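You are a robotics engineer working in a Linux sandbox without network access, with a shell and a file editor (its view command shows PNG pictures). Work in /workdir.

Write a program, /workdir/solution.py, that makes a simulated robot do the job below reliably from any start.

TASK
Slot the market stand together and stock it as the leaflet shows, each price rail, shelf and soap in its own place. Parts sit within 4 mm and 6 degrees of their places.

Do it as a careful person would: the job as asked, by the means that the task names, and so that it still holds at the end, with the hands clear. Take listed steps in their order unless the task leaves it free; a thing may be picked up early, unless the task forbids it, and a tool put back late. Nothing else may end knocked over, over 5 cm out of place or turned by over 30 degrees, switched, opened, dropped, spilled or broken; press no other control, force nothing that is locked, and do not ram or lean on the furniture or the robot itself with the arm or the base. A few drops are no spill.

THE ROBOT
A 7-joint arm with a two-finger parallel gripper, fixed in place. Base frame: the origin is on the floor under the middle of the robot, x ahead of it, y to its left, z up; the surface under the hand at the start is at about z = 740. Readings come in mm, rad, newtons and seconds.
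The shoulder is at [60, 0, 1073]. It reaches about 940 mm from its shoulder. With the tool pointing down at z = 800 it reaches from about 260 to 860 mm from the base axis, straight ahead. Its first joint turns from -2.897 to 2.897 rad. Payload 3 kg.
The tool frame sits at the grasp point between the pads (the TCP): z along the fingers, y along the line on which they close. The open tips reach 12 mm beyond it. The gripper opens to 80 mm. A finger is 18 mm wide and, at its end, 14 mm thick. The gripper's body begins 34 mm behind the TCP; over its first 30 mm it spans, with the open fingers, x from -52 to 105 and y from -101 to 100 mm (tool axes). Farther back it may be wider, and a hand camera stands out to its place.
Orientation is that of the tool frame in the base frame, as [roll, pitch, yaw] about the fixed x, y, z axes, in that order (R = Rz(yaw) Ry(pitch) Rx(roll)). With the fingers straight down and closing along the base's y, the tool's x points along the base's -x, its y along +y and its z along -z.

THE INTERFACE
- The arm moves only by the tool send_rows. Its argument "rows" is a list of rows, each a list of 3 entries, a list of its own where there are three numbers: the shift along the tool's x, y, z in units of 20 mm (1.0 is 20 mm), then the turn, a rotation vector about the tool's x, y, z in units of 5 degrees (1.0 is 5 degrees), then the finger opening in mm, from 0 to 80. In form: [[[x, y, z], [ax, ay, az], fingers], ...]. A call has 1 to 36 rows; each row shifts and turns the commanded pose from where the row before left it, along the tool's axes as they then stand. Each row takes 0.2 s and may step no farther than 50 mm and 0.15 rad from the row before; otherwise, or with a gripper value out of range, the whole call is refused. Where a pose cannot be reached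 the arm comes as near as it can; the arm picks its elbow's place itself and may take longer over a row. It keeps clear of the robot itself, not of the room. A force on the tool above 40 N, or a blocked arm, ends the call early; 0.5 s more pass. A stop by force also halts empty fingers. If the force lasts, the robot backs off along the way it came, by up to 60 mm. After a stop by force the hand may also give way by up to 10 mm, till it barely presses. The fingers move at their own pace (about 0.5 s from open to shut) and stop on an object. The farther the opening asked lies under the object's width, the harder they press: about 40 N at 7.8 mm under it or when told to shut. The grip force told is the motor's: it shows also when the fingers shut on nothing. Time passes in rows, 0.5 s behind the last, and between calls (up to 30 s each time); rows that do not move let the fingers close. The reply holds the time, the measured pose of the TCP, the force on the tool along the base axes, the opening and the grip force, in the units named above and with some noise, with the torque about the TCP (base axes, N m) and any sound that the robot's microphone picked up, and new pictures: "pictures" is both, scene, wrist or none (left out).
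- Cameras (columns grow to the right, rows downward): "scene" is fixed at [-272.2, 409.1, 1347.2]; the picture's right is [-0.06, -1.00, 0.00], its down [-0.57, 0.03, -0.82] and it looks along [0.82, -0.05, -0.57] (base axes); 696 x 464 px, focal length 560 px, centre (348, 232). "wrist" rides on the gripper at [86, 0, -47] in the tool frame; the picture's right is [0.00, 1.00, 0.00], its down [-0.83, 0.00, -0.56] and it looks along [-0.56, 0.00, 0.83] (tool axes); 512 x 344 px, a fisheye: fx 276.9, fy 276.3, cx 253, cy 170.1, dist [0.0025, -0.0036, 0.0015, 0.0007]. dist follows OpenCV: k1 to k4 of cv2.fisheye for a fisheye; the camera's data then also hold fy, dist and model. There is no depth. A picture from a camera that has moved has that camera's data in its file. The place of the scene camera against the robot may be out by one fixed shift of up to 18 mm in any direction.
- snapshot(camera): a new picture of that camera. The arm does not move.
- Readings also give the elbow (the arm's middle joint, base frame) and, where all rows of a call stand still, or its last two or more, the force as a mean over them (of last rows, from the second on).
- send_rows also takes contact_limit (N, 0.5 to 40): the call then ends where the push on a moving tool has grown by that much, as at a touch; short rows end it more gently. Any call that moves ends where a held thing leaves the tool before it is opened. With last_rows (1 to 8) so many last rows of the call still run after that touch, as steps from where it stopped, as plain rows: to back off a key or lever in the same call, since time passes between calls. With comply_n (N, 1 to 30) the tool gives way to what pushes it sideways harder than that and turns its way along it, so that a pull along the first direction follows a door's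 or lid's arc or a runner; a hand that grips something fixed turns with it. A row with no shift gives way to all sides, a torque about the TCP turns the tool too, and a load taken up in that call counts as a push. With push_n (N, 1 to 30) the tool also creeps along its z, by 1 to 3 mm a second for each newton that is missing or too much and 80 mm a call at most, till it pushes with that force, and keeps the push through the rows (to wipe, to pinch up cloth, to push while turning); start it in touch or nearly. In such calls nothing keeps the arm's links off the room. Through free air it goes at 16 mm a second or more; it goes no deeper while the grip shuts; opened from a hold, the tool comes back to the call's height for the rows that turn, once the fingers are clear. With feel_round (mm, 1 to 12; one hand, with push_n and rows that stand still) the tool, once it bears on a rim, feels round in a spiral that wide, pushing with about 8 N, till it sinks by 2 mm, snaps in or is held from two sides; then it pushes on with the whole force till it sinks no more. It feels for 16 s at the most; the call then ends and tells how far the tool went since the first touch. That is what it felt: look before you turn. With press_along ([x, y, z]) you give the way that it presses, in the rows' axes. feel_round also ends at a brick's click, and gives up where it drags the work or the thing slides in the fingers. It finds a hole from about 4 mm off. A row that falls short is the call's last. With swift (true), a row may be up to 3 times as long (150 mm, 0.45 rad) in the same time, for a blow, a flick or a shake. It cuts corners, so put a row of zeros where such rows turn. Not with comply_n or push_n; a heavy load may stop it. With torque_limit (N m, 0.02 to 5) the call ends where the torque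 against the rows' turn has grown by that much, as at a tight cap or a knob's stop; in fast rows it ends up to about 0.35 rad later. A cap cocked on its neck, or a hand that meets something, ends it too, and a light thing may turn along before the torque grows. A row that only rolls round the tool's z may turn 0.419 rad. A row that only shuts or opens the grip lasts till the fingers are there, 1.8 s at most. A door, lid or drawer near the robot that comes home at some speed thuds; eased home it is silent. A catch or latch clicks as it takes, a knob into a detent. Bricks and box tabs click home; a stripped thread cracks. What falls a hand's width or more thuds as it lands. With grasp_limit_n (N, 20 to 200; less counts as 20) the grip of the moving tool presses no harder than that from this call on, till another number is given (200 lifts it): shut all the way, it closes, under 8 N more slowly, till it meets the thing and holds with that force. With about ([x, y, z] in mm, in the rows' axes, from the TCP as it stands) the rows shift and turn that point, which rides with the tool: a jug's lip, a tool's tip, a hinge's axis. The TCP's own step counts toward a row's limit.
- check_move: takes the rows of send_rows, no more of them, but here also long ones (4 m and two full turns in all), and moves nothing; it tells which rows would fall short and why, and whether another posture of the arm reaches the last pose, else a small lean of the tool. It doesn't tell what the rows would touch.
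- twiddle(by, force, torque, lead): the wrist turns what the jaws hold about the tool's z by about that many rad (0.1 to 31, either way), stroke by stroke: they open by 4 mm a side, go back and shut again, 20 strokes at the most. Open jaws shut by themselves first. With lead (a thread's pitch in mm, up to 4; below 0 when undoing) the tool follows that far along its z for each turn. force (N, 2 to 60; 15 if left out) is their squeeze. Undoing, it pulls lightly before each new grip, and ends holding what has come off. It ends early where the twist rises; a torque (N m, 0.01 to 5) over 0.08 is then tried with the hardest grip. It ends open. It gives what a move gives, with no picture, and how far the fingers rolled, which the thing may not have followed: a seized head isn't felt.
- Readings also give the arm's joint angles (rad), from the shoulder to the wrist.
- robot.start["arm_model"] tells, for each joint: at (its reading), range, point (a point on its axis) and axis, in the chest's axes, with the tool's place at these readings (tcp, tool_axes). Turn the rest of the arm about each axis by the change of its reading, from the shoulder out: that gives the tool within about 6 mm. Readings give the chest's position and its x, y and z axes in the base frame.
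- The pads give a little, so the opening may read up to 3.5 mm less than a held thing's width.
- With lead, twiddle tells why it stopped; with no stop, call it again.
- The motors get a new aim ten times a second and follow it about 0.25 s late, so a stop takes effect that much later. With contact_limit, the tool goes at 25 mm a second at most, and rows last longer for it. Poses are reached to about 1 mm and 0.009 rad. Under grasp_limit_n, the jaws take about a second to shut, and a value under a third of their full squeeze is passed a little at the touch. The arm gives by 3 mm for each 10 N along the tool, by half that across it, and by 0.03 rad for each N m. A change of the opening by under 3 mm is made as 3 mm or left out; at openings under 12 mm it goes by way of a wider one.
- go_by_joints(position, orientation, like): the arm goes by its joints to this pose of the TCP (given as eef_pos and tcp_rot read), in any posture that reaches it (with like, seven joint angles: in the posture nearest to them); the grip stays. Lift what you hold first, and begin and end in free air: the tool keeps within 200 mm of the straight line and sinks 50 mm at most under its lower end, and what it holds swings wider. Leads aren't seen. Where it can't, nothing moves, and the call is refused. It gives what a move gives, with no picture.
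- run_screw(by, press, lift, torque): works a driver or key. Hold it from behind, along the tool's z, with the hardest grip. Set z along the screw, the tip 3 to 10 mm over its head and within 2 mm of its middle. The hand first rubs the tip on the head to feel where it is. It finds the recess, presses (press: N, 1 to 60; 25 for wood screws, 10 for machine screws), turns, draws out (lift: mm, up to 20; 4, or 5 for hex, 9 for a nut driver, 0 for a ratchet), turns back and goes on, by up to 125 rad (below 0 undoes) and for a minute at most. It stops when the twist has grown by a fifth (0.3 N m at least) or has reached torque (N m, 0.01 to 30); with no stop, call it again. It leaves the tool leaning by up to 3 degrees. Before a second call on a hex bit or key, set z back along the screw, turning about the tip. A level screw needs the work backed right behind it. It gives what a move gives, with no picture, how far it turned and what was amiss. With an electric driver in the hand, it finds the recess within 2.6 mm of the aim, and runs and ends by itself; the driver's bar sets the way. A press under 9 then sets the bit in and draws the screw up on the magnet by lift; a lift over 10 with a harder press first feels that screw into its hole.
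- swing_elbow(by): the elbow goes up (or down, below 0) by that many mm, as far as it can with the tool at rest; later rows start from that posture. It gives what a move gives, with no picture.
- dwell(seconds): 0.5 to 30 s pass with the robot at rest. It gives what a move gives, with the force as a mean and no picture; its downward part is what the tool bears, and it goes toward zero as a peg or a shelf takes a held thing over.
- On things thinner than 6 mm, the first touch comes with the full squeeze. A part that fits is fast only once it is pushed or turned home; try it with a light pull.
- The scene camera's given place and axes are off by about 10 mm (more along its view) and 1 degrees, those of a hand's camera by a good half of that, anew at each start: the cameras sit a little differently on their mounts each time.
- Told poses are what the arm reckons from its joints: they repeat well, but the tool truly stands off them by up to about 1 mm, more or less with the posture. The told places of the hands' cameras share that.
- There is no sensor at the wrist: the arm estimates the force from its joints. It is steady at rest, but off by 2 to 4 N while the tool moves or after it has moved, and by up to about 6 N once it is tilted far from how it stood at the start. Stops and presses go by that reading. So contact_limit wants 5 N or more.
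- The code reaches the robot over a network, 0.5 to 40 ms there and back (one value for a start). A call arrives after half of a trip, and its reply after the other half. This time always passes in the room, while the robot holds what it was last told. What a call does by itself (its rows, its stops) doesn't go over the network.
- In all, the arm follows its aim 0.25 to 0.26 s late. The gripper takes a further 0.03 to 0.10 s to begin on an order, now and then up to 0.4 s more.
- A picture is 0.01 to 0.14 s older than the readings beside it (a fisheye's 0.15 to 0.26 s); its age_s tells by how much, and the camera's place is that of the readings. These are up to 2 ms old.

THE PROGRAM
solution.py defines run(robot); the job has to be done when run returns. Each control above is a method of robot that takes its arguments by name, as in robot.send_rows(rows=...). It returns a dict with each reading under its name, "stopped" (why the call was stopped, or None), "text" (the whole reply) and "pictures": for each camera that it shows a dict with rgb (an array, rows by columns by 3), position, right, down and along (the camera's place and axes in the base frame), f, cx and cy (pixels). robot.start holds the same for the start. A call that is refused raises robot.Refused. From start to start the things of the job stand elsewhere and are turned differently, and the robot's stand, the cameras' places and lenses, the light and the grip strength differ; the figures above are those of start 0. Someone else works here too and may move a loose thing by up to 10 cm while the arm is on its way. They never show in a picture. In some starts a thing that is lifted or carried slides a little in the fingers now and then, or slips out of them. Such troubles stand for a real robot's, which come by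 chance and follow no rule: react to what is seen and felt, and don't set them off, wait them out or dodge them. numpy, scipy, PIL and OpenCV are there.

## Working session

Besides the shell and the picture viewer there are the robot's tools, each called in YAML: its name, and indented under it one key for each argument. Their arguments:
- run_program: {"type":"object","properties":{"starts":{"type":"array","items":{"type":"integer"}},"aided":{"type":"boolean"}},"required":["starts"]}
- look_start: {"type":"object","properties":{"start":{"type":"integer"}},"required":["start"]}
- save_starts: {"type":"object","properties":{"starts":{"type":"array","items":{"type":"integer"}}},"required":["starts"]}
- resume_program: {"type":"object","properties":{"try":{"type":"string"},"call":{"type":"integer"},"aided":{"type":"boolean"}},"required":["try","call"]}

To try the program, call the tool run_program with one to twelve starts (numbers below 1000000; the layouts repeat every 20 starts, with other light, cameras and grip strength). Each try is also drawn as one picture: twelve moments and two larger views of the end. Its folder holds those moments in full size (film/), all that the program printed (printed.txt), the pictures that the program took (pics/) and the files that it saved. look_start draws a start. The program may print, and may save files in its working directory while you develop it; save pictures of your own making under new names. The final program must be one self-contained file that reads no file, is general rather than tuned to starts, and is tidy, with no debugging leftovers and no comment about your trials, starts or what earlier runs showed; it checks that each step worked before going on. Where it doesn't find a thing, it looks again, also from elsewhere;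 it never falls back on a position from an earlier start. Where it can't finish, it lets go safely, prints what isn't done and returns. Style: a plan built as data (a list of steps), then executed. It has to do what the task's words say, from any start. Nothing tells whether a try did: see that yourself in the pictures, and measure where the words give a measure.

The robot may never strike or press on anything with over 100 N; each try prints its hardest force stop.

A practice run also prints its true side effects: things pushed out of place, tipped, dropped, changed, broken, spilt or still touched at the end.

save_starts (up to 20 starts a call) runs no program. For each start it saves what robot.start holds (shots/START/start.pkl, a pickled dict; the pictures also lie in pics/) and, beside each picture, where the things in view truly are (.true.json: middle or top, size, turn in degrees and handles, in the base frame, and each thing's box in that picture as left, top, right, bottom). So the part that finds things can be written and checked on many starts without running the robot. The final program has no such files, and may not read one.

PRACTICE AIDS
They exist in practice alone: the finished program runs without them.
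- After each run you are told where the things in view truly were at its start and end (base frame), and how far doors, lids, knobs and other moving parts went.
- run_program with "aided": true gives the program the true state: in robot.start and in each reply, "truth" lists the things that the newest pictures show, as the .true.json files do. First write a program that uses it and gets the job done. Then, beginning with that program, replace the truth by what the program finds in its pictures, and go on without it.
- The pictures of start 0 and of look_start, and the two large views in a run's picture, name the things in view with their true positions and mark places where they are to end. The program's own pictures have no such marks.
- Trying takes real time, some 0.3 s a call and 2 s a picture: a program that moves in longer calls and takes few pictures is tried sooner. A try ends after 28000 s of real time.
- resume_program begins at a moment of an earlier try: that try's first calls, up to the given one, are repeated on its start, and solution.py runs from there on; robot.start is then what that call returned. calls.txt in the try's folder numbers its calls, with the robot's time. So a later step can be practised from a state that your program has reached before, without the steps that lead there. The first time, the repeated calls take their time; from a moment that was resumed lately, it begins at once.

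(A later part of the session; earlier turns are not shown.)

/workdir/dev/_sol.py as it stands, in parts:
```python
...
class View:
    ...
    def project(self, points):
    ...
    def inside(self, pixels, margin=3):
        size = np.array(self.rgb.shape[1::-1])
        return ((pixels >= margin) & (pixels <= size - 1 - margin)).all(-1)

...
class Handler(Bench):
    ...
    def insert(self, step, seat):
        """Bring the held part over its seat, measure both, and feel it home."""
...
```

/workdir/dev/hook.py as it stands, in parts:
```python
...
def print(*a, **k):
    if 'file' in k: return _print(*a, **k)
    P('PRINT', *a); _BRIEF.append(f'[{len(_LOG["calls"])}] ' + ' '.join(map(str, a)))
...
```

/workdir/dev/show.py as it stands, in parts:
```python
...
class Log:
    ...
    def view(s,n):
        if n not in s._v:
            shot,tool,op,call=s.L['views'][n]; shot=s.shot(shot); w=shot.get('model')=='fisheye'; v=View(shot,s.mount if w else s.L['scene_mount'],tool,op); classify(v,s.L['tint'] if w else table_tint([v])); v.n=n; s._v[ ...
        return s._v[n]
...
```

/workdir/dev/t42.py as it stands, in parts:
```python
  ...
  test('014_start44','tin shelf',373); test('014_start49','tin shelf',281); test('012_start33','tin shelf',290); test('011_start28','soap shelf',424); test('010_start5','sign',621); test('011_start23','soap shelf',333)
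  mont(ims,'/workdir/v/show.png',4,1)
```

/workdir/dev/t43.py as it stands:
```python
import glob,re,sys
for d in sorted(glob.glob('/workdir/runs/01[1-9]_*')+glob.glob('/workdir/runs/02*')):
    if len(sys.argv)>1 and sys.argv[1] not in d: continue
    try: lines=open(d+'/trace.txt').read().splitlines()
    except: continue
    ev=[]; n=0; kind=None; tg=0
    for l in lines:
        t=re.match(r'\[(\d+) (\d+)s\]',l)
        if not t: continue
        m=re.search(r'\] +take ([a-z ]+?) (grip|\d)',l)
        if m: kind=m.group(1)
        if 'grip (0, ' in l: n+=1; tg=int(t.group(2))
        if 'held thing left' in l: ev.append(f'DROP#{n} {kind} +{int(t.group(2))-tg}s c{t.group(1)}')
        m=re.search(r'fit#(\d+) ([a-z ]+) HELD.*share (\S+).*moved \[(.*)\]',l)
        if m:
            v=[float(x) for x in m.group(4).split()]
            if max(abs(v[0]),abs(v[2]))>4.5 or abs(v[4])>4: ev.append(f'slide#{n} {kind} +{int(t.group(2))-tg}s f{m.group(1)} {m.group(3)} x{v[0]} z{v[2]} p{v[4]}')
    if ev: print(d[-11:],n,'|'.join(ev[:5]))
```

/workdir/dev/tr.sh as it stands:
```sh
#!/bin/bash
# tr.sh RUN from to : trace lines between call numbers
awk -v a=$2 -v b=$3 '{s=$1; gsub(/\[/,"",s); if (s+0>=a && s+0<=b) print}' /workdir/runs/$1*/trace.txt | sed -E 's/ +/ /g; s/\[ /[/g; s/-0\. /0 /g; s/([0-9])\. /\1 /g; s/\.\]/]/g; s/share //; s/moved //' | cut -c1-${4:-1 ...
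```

```bash
cd /workdir; cat src/d_search.py
```

```text
# ---------------------------------------------------------------- finding things by their colours

# Log of red / green, log of blue / green and log brightness, each against the table's; their spreads.
COLOURS = {
    "table": ((0.00, 0.00, -0.15), (0.05, 0.04, 0.35)),
    "walnut": ((0.50, -0.40, -0.60), (0.05, 0.06, 0.22)),
    "dark": ((0.55, -0.50, -1.60), (0.20, 0.20, 0.30)),
    "birch": ((0.40, -0.46, -0.20), (0.04, 0.05, 0.27)),
    "grey": ((0.25, -0.18, -0.60), (0.05, 0.05, 0.30)),
    "paper": ((0.22, -0.21, 0.30), (0.05, 0.05, 0.25)),
    "yellow": ((0.38, -1.20, -0.08), (0.07, 0.25, 0.30)),
    "teal": ((-0.50, -0.15, -0.45), (0.13, 0.05, 0.30)),
    "purple": ((0.52, 0.41, -0.35), (0.07, 0.06, 0.25)),
    "rose": ((0.40, -0.15, 0.00), (0.05, 0.04, 0.28)),
    "lilac": ((0.41, 0.16, 0.05), (0.05, 0.05, 0.30)),
    "green": ((-0.30, -0.58, -0.55), (0.14, 0.14, 0.35)),
    "pink": ((0.65, 0.07, -0.05), (0.08, 0.05, 0.30)),
    "blue": ((-0.32, 0.27, -0.40), (0.10, 0.05, 0.35)),
}


def tints(rgb):
    logs = np.log(rgb + 6.0)
    return np.stack([logs[..., 0] - logs[..., 1], logs[..., 2] - logs[..., 1], logs.mean(-1)], -1)


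def bluish(rgb):
    tint = tints(rgb)
    return (tint[..., 1] - tint[..., 0] > 0.09) & (tint[..., 0] < -0.03)


def table_tint(views):
    pixels = np.vstack([view.smooth.reshape(-1, 3) for view in views])
    return np.median(tints(pixels[bluish(pixels)]), 0) if bluish(pixels).any() else np.zeros(3)


def classify(view, table):
    """Give the view, for each colour, a picture of how surely each pixel has it, from 0 to 255."""
    tint = (tints(view.smooth) - table).astype(np.float32)
    like = {name: np.exp(-0.5 * (((tint - np.float32(mean)) / np.float32(spread)) ** 2).sum(-1))
            for name, (mean, spread) in COLOURS.items()}
    total = sum(like.values()) + 0.004
    classes = {name: value / total for name, value in like.items()}
    glare = (view.smooth[..., 0] > 235) & (view.smooth[..., 1] > 205)
    classes["label"] = np.maximum(classes["yellow"], 0.7 * glare)
    classes["paper"] = np.maximum(classes["paper"], glare)
    classes["ink"] = classes["walnut"] + classes["dark"]
    classes["ware"] = sum(classes[name] for name in ("yellow", "lilac", *SOAPS))
    view.classes = {name: (255 * np.minimum(value, 1) + 0.5).astype(np.uint8) for name, value in classes.items()}
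    view.free = ~view.hand_mask(2.0)


def sample(view, colour, points):
    """How surely the points have the colour in a view, and which of them it shows."""
    pixels = view.project(points)
    shown = view.inside(pixels, 0)
    column, row = np.moveaxis(np.round(pixels * shown[..., None]).astype(int), -1, 0)
    shown &= view.free[row, column]
    return view.classes[colour][row, column] * shown / 255, shown


def likeness(views, paint, poses):
    """For each pose, how well the views bear out a shape's paint; about 1 at best."""
    score = np.zeros(len(poses))
    for colour, points, weight in paint:
        points = points[::1 + len(points) // 90]
        world = apply_each(poses, points)
        hits, shown = np.sum([np.sum(sample(view, colour, world), -1) for view in views], 0)
        score += weight * hits / (shown + 0.15 * len(points))
    return score


def turned_to(rest, spots):
    """Poses for rows of x, y and yaw, of a thing whose height and tilt are those of `rest`."""
    poses = np.tile(np.eye(4), (len(spots), 1, 1))
    poses[:, :3, :3] = Rotation.from_euler("z", spots[:, 2:], degrees=True).as_matrix()
    poses[:, :2, 3] = spots[:, :2]
    return poses @ rest


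def score_map(views, shape, rest, low, high, cell=4.0):
    """The best rough score of a thing at rest at each spot of a box, and the x, y and yaw that give it."""
    pad = int(max(np.linalg.norm(points, axis=1).max() for _, points, _ in shape.paint) / cell) + 2
    xs, ys = (np.arange(a - pad * cell, b + (pad + 1) * cell, cell) for a, b in zip(low, high))
    grid = np.stack(np.meshgrid(xs, ys, indexing="ij"), -1)
    width, depth = len(xs) - 2 * pad, len(ys) - 2 * pad
    layers, probes = {}, []
    for colour, points, weight in shape.paint:
        points = apply(rest, points[::1 + len(points) // 70])
        for x, y, z in points:
            key = colour, round(z / 5) * 5
            if key not in layers:
                flat = level(grid.reshape(-1, 2), z)
                hits, shown = np.sum([sample(view, colour, flat) for view in views], 0)
                layers[key] = (hits / (shown + 0.15)).astype(np.float32).reshape(grid.shape[:2])
            probes.append((layers[key], np.float32(weight / len(points)), complex(x, y) / cell))
    best, best_yaw = np.full((width, depth), -9.0), np.zeros((width, depth))
    for yaw in [0.0] if shape.round else np.arange(-180, 180, 450 / min(shape.radius, 120)):
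        total, turn = np.zeros((width, depth), np.float32), np.exp(1j * np.radians(yaw))
        for layer, weight, point in probes:
            i, j = pad + round((turn * point).real), pad + round((turn * point).imag)
            total += weight * layer[i:i + width, j:j + depth]
        best_yaw[total > best] = yaw
        best = np.maximum(best, total)
    spots = np.dstack([grid[pad:-pad, pad:-pad], best_yaw])
    return best.ravel(), spots.reshape(-1, 3)


def search(views, shape, rest, low, high, allowed, keep=6):
    """The likeliest poses of a thing at rest, best first; `allowed` picks among rows of x, y."""
    scores, spots = score_map(views, shape, rest, low, high)
    chosen = allowed(spots[:, :2]) & (scores > 0.1)
    spots, found = spots[chosen][np.argsort(-scores[chosen])], []
    random = np.random.default_rng(0)
    while len(spots) and len(found) < keep:
        best = spots[0]
        spots = spots[np.linalg.norm((spots - best)[:, :2], axis=1) > 25]
        for spread in (4, 3, 2, 1):
            steps = random.normal(size=(60, 3)) * [spread, spread, spread * 50 / shape.radius * (not shape.round)]
            near = best + np.vstack([np.zeros(3), steps * random.integers(0, 2, steps.shape)])
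            scores = likeness(views, shape.paint, turned_to(rest, near))
            best = near[scores.argmax()]
        found.append((float(scores.max()), turned_to(rest, best[None])[0]))
    return sorted(found, key=lambda entry: -entry[0])


def unexplained(view, things):
    """The view, with the colours of known things faded where these show."""
    view = copy.copy(view)
    view.classes = dict(view.classes)
    for thing in things:
        mask = np.zeros(view.rgb.shape[:2], np.float32)
        for low, high in thing.shape.boxes:
            pixels = view.project(apply(thing.T, box_skin(low - 2, high + 2, 40)))
            cv2.fillConvexPoly(mask, cv2.convexHull(pixels.astype(np.int32)), 0.65)
        for colour in view.classes if thing.kind == "leaflet" else {colour for colour, *_ in thing.shape.paint}:
            view.classes[colour] = (view.classes[colour] * (1 - mask)).astype(np.uint8)
    return view


def colour_cloud(views, colours, floor, random):
    """Points above the floor that have one of the colours in every view that shows them."""
    clouds, scores = [], []
    for view, colour in itertools.product(views, colours):
        pixels = np.argwhere(view.classes[colour] * view.free > 127)[:, ::-1]
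        pixels = random.permutation(np.repeat(pixels, 8, 0))[:6000]
        clouds.append(view.on_level(pixels, floor + random.exponential(45, (len(pixels), 1))))
        hits, shown = np.sum([sample(other, colour, clouds[-1]) for other in views], 0)
        scores.append(hits / (shown + 0.5))
    return np.vstack(clouds)[np.concatenate(scores) > 0.42]


def search_freely(views, shape, floor, allowed, keep=6):
    """The likeliest poses of a thing that may lie anyhow, best first."""
    random, centre, paint = np.random.default_rng(0), pose(*shape.middle), shape.paint
    if shape.colour in COLOURS:
        paint = [(shape.colour, shape.edges[:, 0] - 1.2 * shape.edges[:, 2:4].sum(1), 1.0)]
    cloud = colour_cloud(views, [colour for colour, _, weight in paint if weight > 0], floor, random)
    cloud = cloud[allowed(cloud[:, :2])]
    if not len(cloud):
        return []
    corners = lattice(shape.low, shape.high, 999)

    def score(frames):
        sunk = floor - apply_each(frames @ inv(centre), corners)[..., 2].min(1)
        return likeness(views, paint, frames @ inv(centre)) - 0.02 * (sunk - 3).clip(min=0)

    frames = twist(np.c_[random.choice(cloud, 6000), np.zeros((6000, 2)), random.uniform(-np.pi, np.pi, 6000)])
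    frames = frames @ random.choice(QUARTER_TURNS, 6000)
    scores = score(frames)
    for count, spread in ((400, 14), (200, 10), (120, 7), (80, 5), (60, 3), (60, 2)):
        frames, scores = (each[np.argsort(-scores)[:count]] for each in (frames, scores))
        for _ in range(20):
            steps = random.normal(size=(count, 6)) * (random.random((count, 6)) < 0.5) * spread
            tried = frames @ twist(steps / np.r_[1, 1, 1, np.linalg.norm(shape.high - shape.low) / 2 * np.ones(3)])
            new = score(tried)
            frames[new > scores], scores = tried[new > scores], np.maximum(new, scores)
    found = []
    for frame in frames[np.argsort(-scores)]:
        if all(gap(frame, other) > 15 or abs(frame[:3, :3].T @ other[:3, :3]).max(1).min() < 0.97 for other in found):
            found.append(frame)
    return [frame @ inv(centre) for frame in found[:keep]]


def flips(shape, T):
    """The pose T, and the other ways round in which the shape fills about the same room."""
    size, found = shape.high - shape.low, {}
    for turn in QUARTER_TURNS:
        if abs(abs(turn[:3, :3] @ size) - size).max() < 8:
            key = (*turn[:3, 2], *abs(turn[:3, 0]) * (not shape.round), *turn[:3, 1] * (size[0] < 10))
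            found.setdefault(key, T @ turned_about(shape.middle, turn))
    return list(found.values())


def right_end_up(views, shape, T):
    """The pose T or its turn end for end, whichever has the shape's marks where the views show some."""
    def contrast(view, T):
        points = apply(T, shape.marks)
        colours = view.colours(view.project(points))
        steps = np.linalg.norm(colours[:, 0] - np.median(colours[:, 1:], 1), axis=-1)
        return steps[~view.hidden(points[:, 0], shape, T, -0.5)].sum()

    if shape.marks is None:
        return T
    return max((T, T @ turned_about(shape.middle, pose(roll=180))), key=lambda T: sum(contrast(v, T) for v in views))


def squared(shape, T, z):
    """The pose near T in which the shape rests squarely at the height z."""
    middle = apply(T, shape.middle)
    if shape.round:
        T = T @ pose(yaw=np.degrees(np.arctan2(T[2, 1], T[2, 0])))
    turn = max(QUARTER_TURNS, key=lambda turn: (T @ turn)[2, 2])
    return pose(*middle[:2]) @ shape.laid(upright(T @ turn, 0) @ inv(turn), z)
```

```bash
cd /workdir/dev; cat > ed.py <<'EOF'
def path(f): return '/workdir/'+(f if '.' in f else f'src/{f}.py')
def sub(f,a,b,n=1):
    f=path(f); s=open(f).read(); assert s.count(a)>=1,(f,a); open(f,'w').write(s.replace(a,b,n))
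def cut(f,a,b,new):
    """replace from the start of a up to (not including) b; b None = end of file"""
    f=path(f); s=open(f).read(); i=s.index(a); j=len(s) if b is None else s.index(b,i+1); open(f,'w').write(s[:i]+new+s[j:])
EOF
python e17.py; cat show.py; cat t42.py; ./tr.sh 017_start52 735 782 200 | grep "fit#" | head; python - <<'EOF'
import sys; sys.path.insert(0,'/workdir/dev')
from state import *
G=Log('017_start52')
for n,(s,tool,op,c) in enumerate(G.L['views']):
    if 735<=c<=925 and s['model']: 
        v=G.view(n); p=v.project(np.array([[33,533,758.]])); 
        if v.inside(p,0)[0]: print(n,c,p.round(), round(np.linalg.norm(tool[:3,3]-[33,533,758])))
EOF
```

```text
"""python dev/show.py RUN [fN | vN | fN:x0,y0,x1,y1]... -> v/show.png   (fN/gN: first/last view's overlay of fit N; vN: plain view)"""
import sys,glob,pickle
sys.path.insert(0,'/workdir/dev')
from core import *
class Log:
    def __init__(s,run):
        s.dir=sorted(glob.glob(f'/workdir/runs/{run}*'))[0]; s.L=pickle.load(open(s.dir+'/log.pkl','rb')); s.mount=s.L['mount']; s._v={}
    def shot(s,shot):
        if 'at' not in shot: return shot
        with open(s.dir+'/shots.pkl','rb') as f: f.seek(shot['at']); return pickle.load(f)
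    def view(s,n):
        if n not in s._v:
            shot,tool,op,call=s.L['views'][n]; shot=s.shot(shot); w=shot.get('model')=='fisheye'; v=View(shot,s.mount if w else s.L['scene_mount'],tool,op); classify(v,s.L['tint'] if w else table_tint([v])); v.n=n; s._v[n]=v
        return s._v[n]
    def fit(s,n):
        f=s.L['fits'][n]
        shape=SHAPES[f['name']] if f['name']!='stand' else Shape(f['shape'][0],f['shape'][1].astype(float))
        views=[s.view(i).from_tool() if f['hand'] else s.view(i) for i in f['views']]
        others=[Thing(k,Shape(b,np.zeros((0,6,3))),T) for k,T,b in f['others']]
        return f,shape,views,others
if __name__=='__main__':
    G=Log(sys.argv[1]); ims=[]; cols=2; sc=2
    for a in sys.argv[2:]:
        if a.startswith('c='): cols=int(a[2:]); continue
        if a.startswith('s='): sc=int(a[2:]); continue
        crop=None
        if ':' in a: a,c=a.split(':'); crop=[int(x) for x in c.split(',')]
        if a[0]=='v': im=overlay(G.view(int(a[1:])),[],sc=sc,crop=crop)
        else:
            f,shape,views,others=G.fit(int(a[1:])); im=overlay(views[0 if a[0]=='f' else -1],[(shape,f['T'],others)],sc=sc,crop=crop)
        cv2.putText(im,a,(5,20),0,0.7,(0,255,255),2); ims.append(im)
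    mont(ims,'/workdir/v/show.png',min(cols,len(ims)),1)
from state import *
import time
ims=[]
def test(run,kind,call,far=200):
    G=Log(run); b=rebuild(G)
    ths=[t for t in b.things if t.kind==kind and t.seat is None] or [t for t in b.things if t.kind==kind]
    th=ths[0] if ths else Thing(kind,SHAPES[kind],np.eye(4))
    ns=[i for i,v in enumerate(G.L['views']) if v[3]>call and v[0].get('model')=='fisheye'][:3]
    views=[G.view(n) for n in ns]; t0=time.time()
    near=views[1].on_level(np.array([256.,172]),b.table+20)[:2]
    starts=b.guesses(th,views,near,far); t1=time.time()
    fit=b.fit_freely(th,views,starts)
    print(run,kind,ns,len(starts),end=' ')
    if fit: b.note_pose(th,views,fit); print('  ',desc(fit.T).round(1),f'{fit.share:.2f}',fit.count,th.level,desc(th.T).round(1),end=' ')
    print(f'   {t1-t0:.1f}s {time.time()-t1:.1f}s')
    for v in views[:2]: ims.append(overlay(v,[(th.shape,fit.T if fit else starts[0],b.besides(th))],sc=1))
if __name__=='__main__':
  test('014_start44','tin shelf',373); test('014_start49','tin shelf',281); test('012_start33','tin shelf',290); test('011_start28','soap shelf',424); test('010_start5','sign',621); test('011_start23','soap shelf',333)
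  mont(ims,'/workdir/v/show.png',4,1)
[746 1078s] fit#135 tin [v130,v131,v132] 0.68 n 59 [-1.9 2.1 -8.6 -28.8 6.1 16.3]
[746 1078s] fit#136 tin [v130,v131,v132] 0.63 n 61 [0 -0.2 0.3 -1.1 1.2 0.2]
[746 1078s] fit#137 tin [v130,v131,v132] 0.70 n 42 [-3.4 8.8 2.6 -23.5 -6.9 -17.5]
[755 1096s] fit#138 tin [v133,v134,v135] 1.00 n 21 [-0.7 -0.9 0.4 1.4 -1.4 0 ]
[755 1096s] fit#139 tin [v133,v134,v135] 0.87 n 13 [8.8 5 6.8 10.8 7.5 -18.8]
[755 1096s] fit#140 tin [v133,v134,v135] 0.00 n 0 [0 0 0 0 0 0]
[773 1133s] fit#141 tin [v136,v137,v138,v139,v140,v141] 0.76 n 29 [-3.4 2.7 -0.3 -5.4 -7.4 0.5]
[773 1133s] fit#142 tin [v136,v137,v138,v139,v140,v141] 0.72 n 18 [-4.4 -9.8 8.8 -16.7 -12 9.6]
[782 1156s] fit#143 tin [v142,v143,v144] 0.69 n 43 [0.2 7.4 11.8 -18.6 0.6 0.8]
[782 1156s] fit#144 tin [v142,v143,v144] 0.83 n 5 [-0.7 0.4 0.2 1.3 -0.1 0.4]
130 740 [[330. 113.]] 323
131 743 [[340. 185.]] 353
132 746 [[293. 235.]] 377
133 749 [[478. 299.]] 576
136 758 [[361. 188.]] 392
138 764 [[476. 105.]] 526
142 776 [[445. 277.]] 522
145 788 [[ 72. 269.]] 396
146 791 [[ 58. 298.]] 379
152 830 [[ 59. 239.]] 279
153 833 [[ 39. 275.]] 259
160 871 [[493. 221.]] 517
163 884 [[498.  82.]] 527
164 887 [[437. 259.]] 590
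165 890 [[425. 310.]] 464
168 899 [[361. 189.]] 391
170 905 [[479. 105.]] 527
174 917 [[428. 312.]] 463
```

```bash
cd /workdir/dev; python show.py 017_start52 v130:270,70,400,160 v131:280,140,410,230 v132:230,190,360,280 v136:300,140,430,230 s=4 c=2
```

```text
(no output)
```

View /workdir/v/show.png

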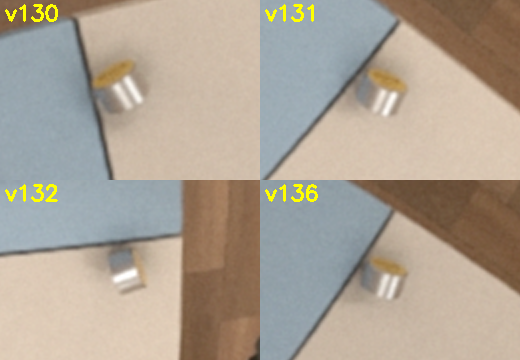

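```bash
cd /workdir/dev; python show.py 017_start52 v0 v131 v136 v138 s=1 c=2
```

```text
(no output)
```

View /workdir/v/show.png

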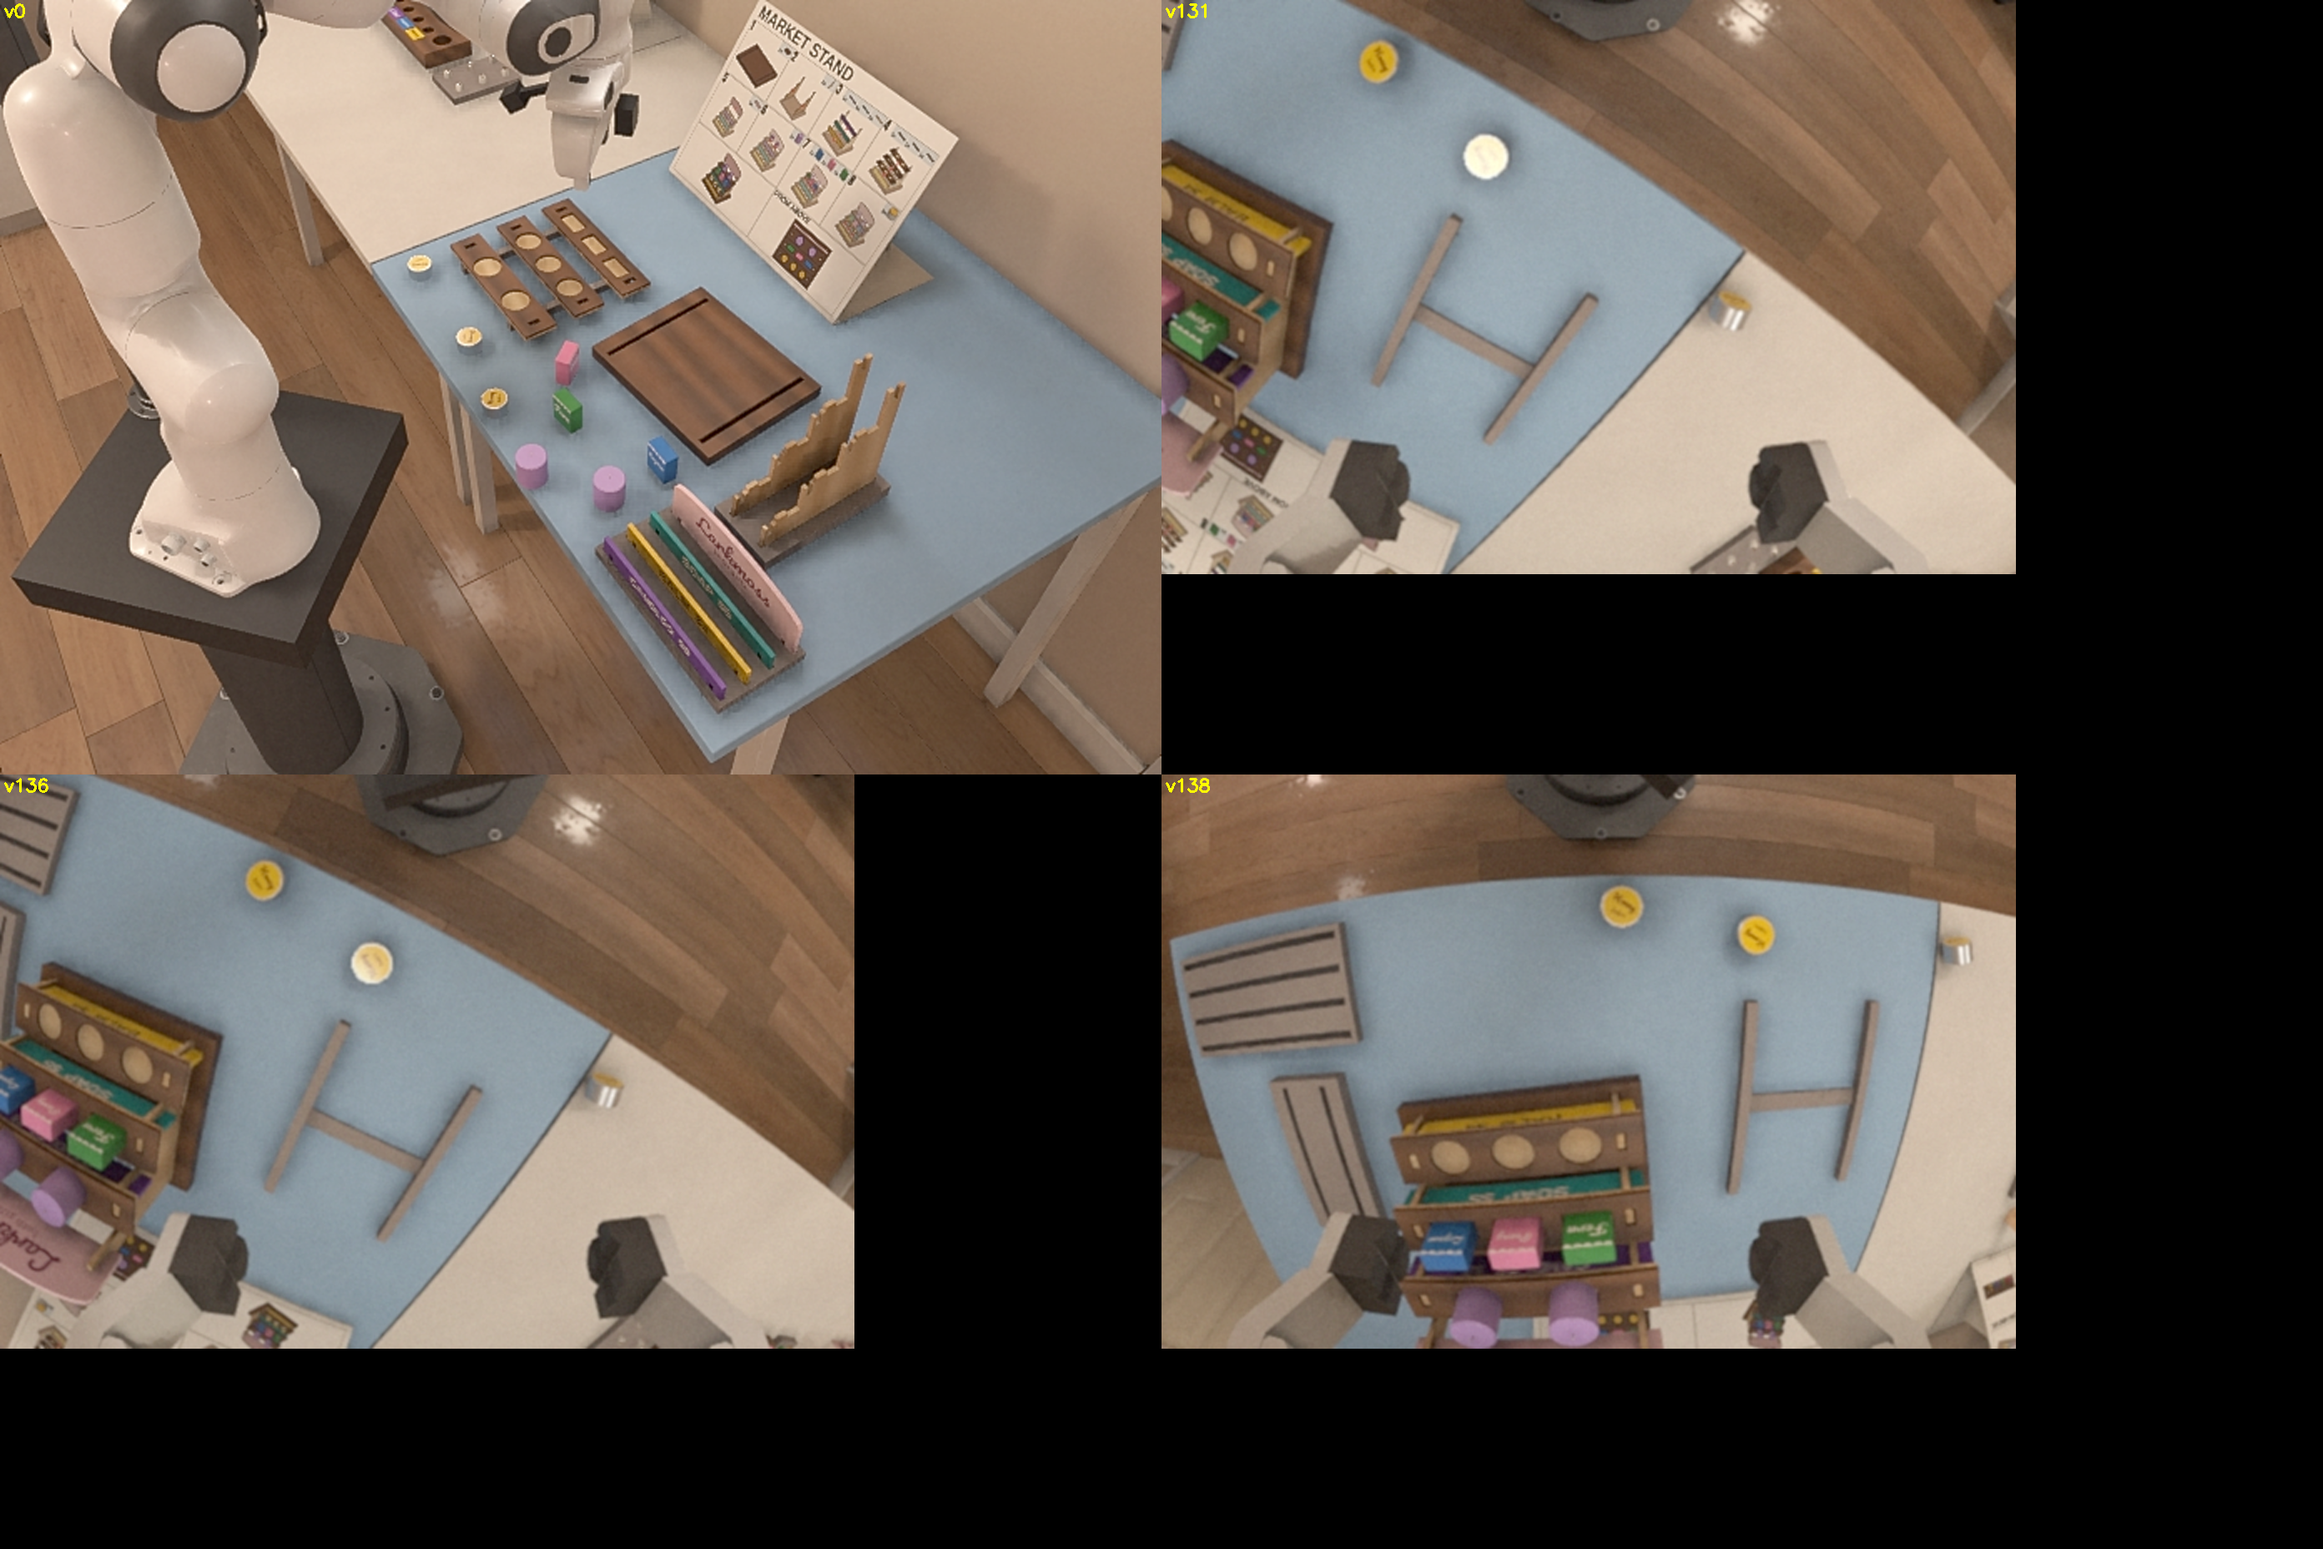

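```bash
cd /workdir/dev; ./tr.sh 017_start49 278 440 200 | grep -v "HELD" | cut -c1-190 | head -90
```

```text
[280 416s] grip (0, 200) -> 6.1 42.2 F [1.5, 0.8, -1.8]
[281 417s] insert tin shelf [0 -65 56 0 0 0]
[281 417s] INJECT ('tin shelf', 0.3) 4 16
[283 421s] PRINT tin shelf: it has slipped out of the fingers
[283 421s] recover
[286 424s] find_again tin shelf
[297 442s] fit#47 tin shelf [v51,v52,v53] 0.99 n 1053 [0 0 0 0 0 -0]
[297 442s] fit#48 tin shelf [v51,v52,v53] 0.99 n 1053 [0 0 0 0 0.2 0 ]
[297 442s] fit#49 tin shelf [v51,v52,v53] 0.99 n 1053 [0 0 0 0 -0.1 0 ]
[306 463s] fit#50 tin shelf [v54,v55,v56] 0.97 n 1039 [0 0 0 0 0 0]
[306 463s] fit#51 tin shelf [v54,v55,v56] 0.97 n 1039 [0 0 0 0 0 0]
[306 463s] fit#52 tin shelf [v54,v55,v56] 0.97 n 1039 [0 0 0 0 0 0]
[306 463s] attempt tin shelf
[306 463s] take tin shelf 8.3 grip[0 -21 18 0 0 180] [295.2 580 758 0.2 -1.7 -46.3]->[438.6 393.5 796.4 0 0 -65 ]
[306 463s] straighten_arm
[311 479s] fit#53 tin shelf [v54,v55,v56,v57] 0.97 n 1333 [-0.1 0.1 0 0 0.1 0 ]
[314 483s] fit#54 tin shelf [v54,v55,v56,v57,v58] 0.98 n 1581 [0 0.1 0 0 0.1 0 ]
[316 487s] feel free end-goal [0 0.6 -0.5] F [1.4, 0.3, -2.0]
[322 492s] grip (0, 200) -> 6.1 41.8 F [1.7, -0.3, -2.3]
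[323 494s] insert tin shelf [0 -65 56 0 0 0]
[324 494s] !! stopped in row 7: the held thing left the tool; the commanded pose is now the measured one | stopped in row 7: the held thing left the tool; the commanded pose is now the measu
[324 496s] PRINT tin shelf: it has slipped out of the fingers
[324 496s] recover
[327 500s] find_again tin shelf
[338 517s] fit#55 tin shelf [v59,v60,v61] 0.72 n 670 [-2 4.3 -7.5 2.2 1.5 1.1]
[338 517s] fit#56 tin shelf [v59,v60,v61] 0.83 n 123 [11.4 2 -5.5 -1.1 0 0.2]
[338 517s] fit#57 tin shelf [v59,v60,v61] 0.79 n 440 [-19.2 8.6 -14.5 1.6 3.1 2.2]
[347 540s] fit#58 tin shelf [v62,v63,v64] 0.66 n 337 [-2.4 11.8 -9.4 3.3 -0.9 -0.4]
[347 540s] fit#59 tin shelf [v62,v63,v64] 0.54 n 305 [0.8 -6.5 7.5 2.4 -2.7 -1.6]
[347 540s] fit#60 tin shelf [v62,v63,v64] 0.64 n 332 [-3.5 18.4 -27.4 -3 1.4 0.3]
[365 581s] fit#61 tin shelf [v65,v66,v67,v68,v69,v70] 0.98 n 426 [0 0 -0.2 0.5 0 0.1]
[365 581s] fit#62 tin shelf [v65,v66,v67,v68,v69,v70] 0.77 n 220 [1.7 0.1 0.5 -0.1 0.7 1 ]
[365 581s] fit#63 tin shelf [v65,v66,v67,v68,v69,v70] 0.68 n 157 [20.9 3.1 -19.6 1.1 -1.2 0.8]
[374 611s] fit#64 tin shelf [v71,v72,v73] 0.61 n 353 [-10.4 0 0.3 4.1 -0.3 0 ]
[374 611s] fit#65 tin shelf [v71,v72,v73] 0.59 n 333 [0.1 0 -0.2 0.3 0 0 ]
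[374 611s] fit#66 tin shelf [v71,v72,v73] 0.52 n 288 [-6.7 25.5 -27.2 -5.6 0.1 1 ]
[374 611s] PRINT tin shelf: the tin shelf is nowhere to be seen
[374 611s] recover
[375 621s] attempt tin shelf
[375 621s] shift tin shelf 2 grips
[375 621s] -> shift False
[375 621s] clear_way tin shelf [438.6 393.5 796.4 0 0 -65 ] 2 grips
[375 621s] -> clear_way False
[375 621s] shift tin shelf 98 grips
[375 621s] -> shift False
[375 621s] clear_way tin shelf [438.6 393.5 796.4 0 0 -65 ] 98 grips
[375 621s] -> clear_way False
[375 621s] find_again tin shelf
[384 637s] fit#67 tin shelf [v74,v75,v76] 0.86 n 489 [13.5 -14.7 -23 -4.1 -0.1 -0.3]
[384 637s] fit#68 tin shelf [v74,v75,v76] 0.77 n 436 [-25.9 7.8 -14.7 2.7 4.6 3.2]
[384 637s] fit#69 tin shelf [v74,v75,v76] 0.82 n 76 [4.5 -0.5 2 -2.9 6.2 3.2]
[393 659s] fit#70 tin shelf [v77,v78,v79] 0.65 n 124 [2.3 -6.8 -10.6 -8.5 -0.6 -2.2]
[393 659s] fit#71 tin shelf [v77,v78,v79] 0.60 n 339 [9 1.9 -29.2 5.6 2.5 1.7]
[393 659s] fit#72 tin shelf [v77,v78,v79] 0.63 n 127 [-8.9 17.5 3.7 7.6 -1.4 14.6]
[411 697s] fit#73 tin shelf [v80,v81,v82,v83,v84,v85] 1.00 n 422 [0 0.1 -0.2 0.1 -0.3 0 ]
[411 697s] fit#74 tin shelf [v80,v81,v82,v83,v84,v85] 0.78 n 130 [-2.8 -0.4 0.9 0.4 -0.6 -1.2]
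[411 697s] fit#75 tin shelf [v80,v81,v82,v83,v84,v85] 0.74 n 180 [-33.1 3.8 8.5 0.2 3.2 -1.2]
[420 728s] fit#76 tin shelf [v86,v87,v88] 0.98 n 375 [0 0 0 0 0 -0]
[420 728s] fit#77 tin shelf [v86,v87,v88] 0.82 n 108 [-0.6 0 -0.3 0.2 0.3 -0.2]
[420 728s] fit#78 tin shelf [v86,v87,v88] 0.96 n 65 [1.9 -0.8 3 0.6 -3.1 0.7]
[420 728s] PRINT tin shelf: the tin shelf can't be reached
[420 728s] recover
[421 737s] attempt tin shelf
[421 737s] shift tin shelf 2 grips
[421 737s] -> shift False
[421 737s] clear_way tin shelf [438.6 393.5 796.4 0 0 -65 ] 2 grips
[421 737s] -> clear_way False
[421 737s] shift tin shelf 98 grips
[421 737s] -> shift False
[421 737s] clear_way tin shelf [438.6 393.5 796.4 0 0 -65 ] 98 grips
[421 737s] -> clear_way False
[421 737s] find_again tin shelf
[430 778s] fit#79 tin shelf [v89,v90,v91] 1.00 n 260 [0.1 0.3 -0.6 0.5 -0.1 -0.1]
[430 778s] fit#80 tin shelf [v89,v90,v91] 1.00 n 85 [0.5 1.1 3.7 -1.8 -0.7 0.2]
[430 778s] fit#81 tin shelf [v89,v90,v91] 0.82 n 127 [-12.9 0.1 -0.8 4.4 -6.5 -2.4]
[439 799s] fit#82 tin shelf [v92,v93,v94] 0.98 n 377 [0 0 0 0 0 -0]
[439 799s] fit#83 tin shelf [v92,v93,v94] 0.98 n 377 [0 0.1 0 -0.2 0.1 0 ]
[439 799s] fit#84 tin shelf [v92,v93,v94] 0.74 n 331 [-12.7 -0.2 3 -7.1 -0.1 -0.1]
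[439 799s] PRINT tin shelf: the tin shelf can't be reached
[439 799s] recover
[440 808s] attempt tin shelf
[440 808s] shift tin shelf 2 grips
[440 808s] -> shift False
[440 808s] clear_way tin shelf [438.6 393.5 796.4 0 0 -65 ] 2 grips
[440 808s] -> clear_way False
[440 808s] shift tin shelf 98 grips
[440 808s] -> shift False
[440 808s] clear_way tin shelf [438.6 393.5 796.4 0 0 -65 ] 98 grips
[440 808s] -> clear_way False
[440 808s] find_again tin shelf
```

```bash
cd /workdir/dev; python show.py 017_start49 f76 g76 s=1 c=2; python t43.py 2>/dev/null | tail -40 | cut -c1-170
```

```text
011_start23 8 DROP#8 soap shelf +2s c328
011_start28 10 DROP#6 soap rail +0s c268|slide#7 soap rail +7s f56 0.93 x-1.6 z4.8 p0.0|DROP#10 soap shelf +2s c419
012_start29 18 slide#1 panel +9s f3 0.85 x4.1 z11.8 p0.5
012_start33 7 DROP#7 tin shelf +2s c285
012_start34 19 slide#2 panel +5s f11 0.92 x7.9 z15.6 p0.2|DROP#6 candle rail +2s c250|slide#7 candle rail +8s f85 0.78 x7.6 z-11.1 p2.2
012_start37 19 slide#12 candle +14s f89 0.91 x1.0 z0.1 p-4.8|slide#19 tin +7s f160 0.76 x-10.3 z6.9 p-2.8
014_start33 19 DROP#4 tin rail +0s c160|slide#5 tin rail +8s f30 0.82 x1.1 z12.9 p2.4|slide#13 candle +10s f94 0.89 x-3.1 z2.7 p4.4
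014_start38 20 DROP#13 candle +0s c550
014_start39 18 slide#11 candle +13s f84 0.96 x-2.6 z2.4 p4.5|slide#12 candle +8s f90 0.95 x2.9 z-2.1 p-5.4|slide#12 candle +14s f92 1.00 x-2.4 z2.5 p4.8
014_start40 11 slide#7 tin shelf +13s f69 0.60 x-0.6 z-2.5 p9.6
014_start41 19 slide#1 panel +9s f9 0.91 x10.3 z16.7 p-3.8
014_start44 9 DROP#8 tin shelf +2s c323|DROP#9 tin shelf +2s c370
014_start46 14 DROP#7 tin shelf +0s c283|slide#8 tin shelf +20s f56 0.87 x-1.4 z-0.5 p5.0
015_start42 19 slide#13 green soap +11s f96 0.42 x2.6 z-2.3 p8.6|slide#13 green soap +11s f97 0.60 x-11.5 z0.8 p-0.8|slide#13 green soap +11s f98 0.63 x-7.3 z3.2 p-6.7|sl
015_start43 18 slide#7 tin shelf +16s f51 0.90 x-1.6 z0.3 p9.4
015_start47 19 DROP#8 soap shelf +2s c354|DROP#19 tin +2s c796|DROP#19 tin +6s c796
015_start50 18 slide#1 panel +7s f6 0.39 x13.0 z6.9 p2.0|slide#1 panel +7s f7 0.40 x4.8 z0.8 p10.8|slide#1 panel +7s f8 0.42 x-4.3 z-7.1 p2.1|slide#1 panel +7s f9 0.43 x7
015_start51 13 slide#3 sign +10s f19 0.72 x-5.9 z5.5 p0.2|DROP#8 soap shelf +2s c345|DROP#13 candle +2s c595
015_start53 15 slide#6 candle rail +8s f39 0.72 x0.7 z9.7 p-0.1|slide#12 candle +8s f87 0.74 x-1.9 z3.4 p5.7|DROP#14 pink soap +1s c561
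015_start54 18 slide#7 tin shelf +13s f49 0.92 x1.1 z0.8 p-8.1
015_start56 18 DROP#16 tin +2s c679
017_start46 23 DROP#20 tin +2s c849
017_start47 19 DROP#1 panel +0s c62|slide#6 soap rail +7s f42 0.05 x6.1 z-12.0 p7.3|slide#6 soap rail +7s f43 0.14 x3.7 z-10.7 p6.2|slide#6 soap rail +7s f44 0.25 x7.9 z-
017_start49 8 DROP#8 tin shelf +2s c324
017_start51 18 slide#3 sign +9s f19 0.75 x-5.7 z5.1 p0.3
017_start53 19 DROP#8 soap shelf +0s c319|slide#12 candle +8s f87 0.78 x-0.8 z2.5 p6.1
017_start56 18 slide#7 tin shelf +13s f49 0.91 x-1.6 z-0.5 p8.2
017_start57 20 DROP#8 soap shelf +1s c335|slide#13 candle +11s f97 0.47 x-3.3 z-7.0 p0.0|slide#13 candle +11s f98 0.58 x-4.4 z-6.8 p2.3|slide#13 candle +11s f99 0.52 x-3.
017_start58 2 slide#1 pink soap +17s f5 0.50 x-6.5 z-11.0 p0.1|slide#1 pink soap +17s f6 0.82 x-15.1 z-3.4 p-7.9|slide#1 pink soap +17s f7 0.31 x9.0 z12.4 p-1.0|slide#1 p
```

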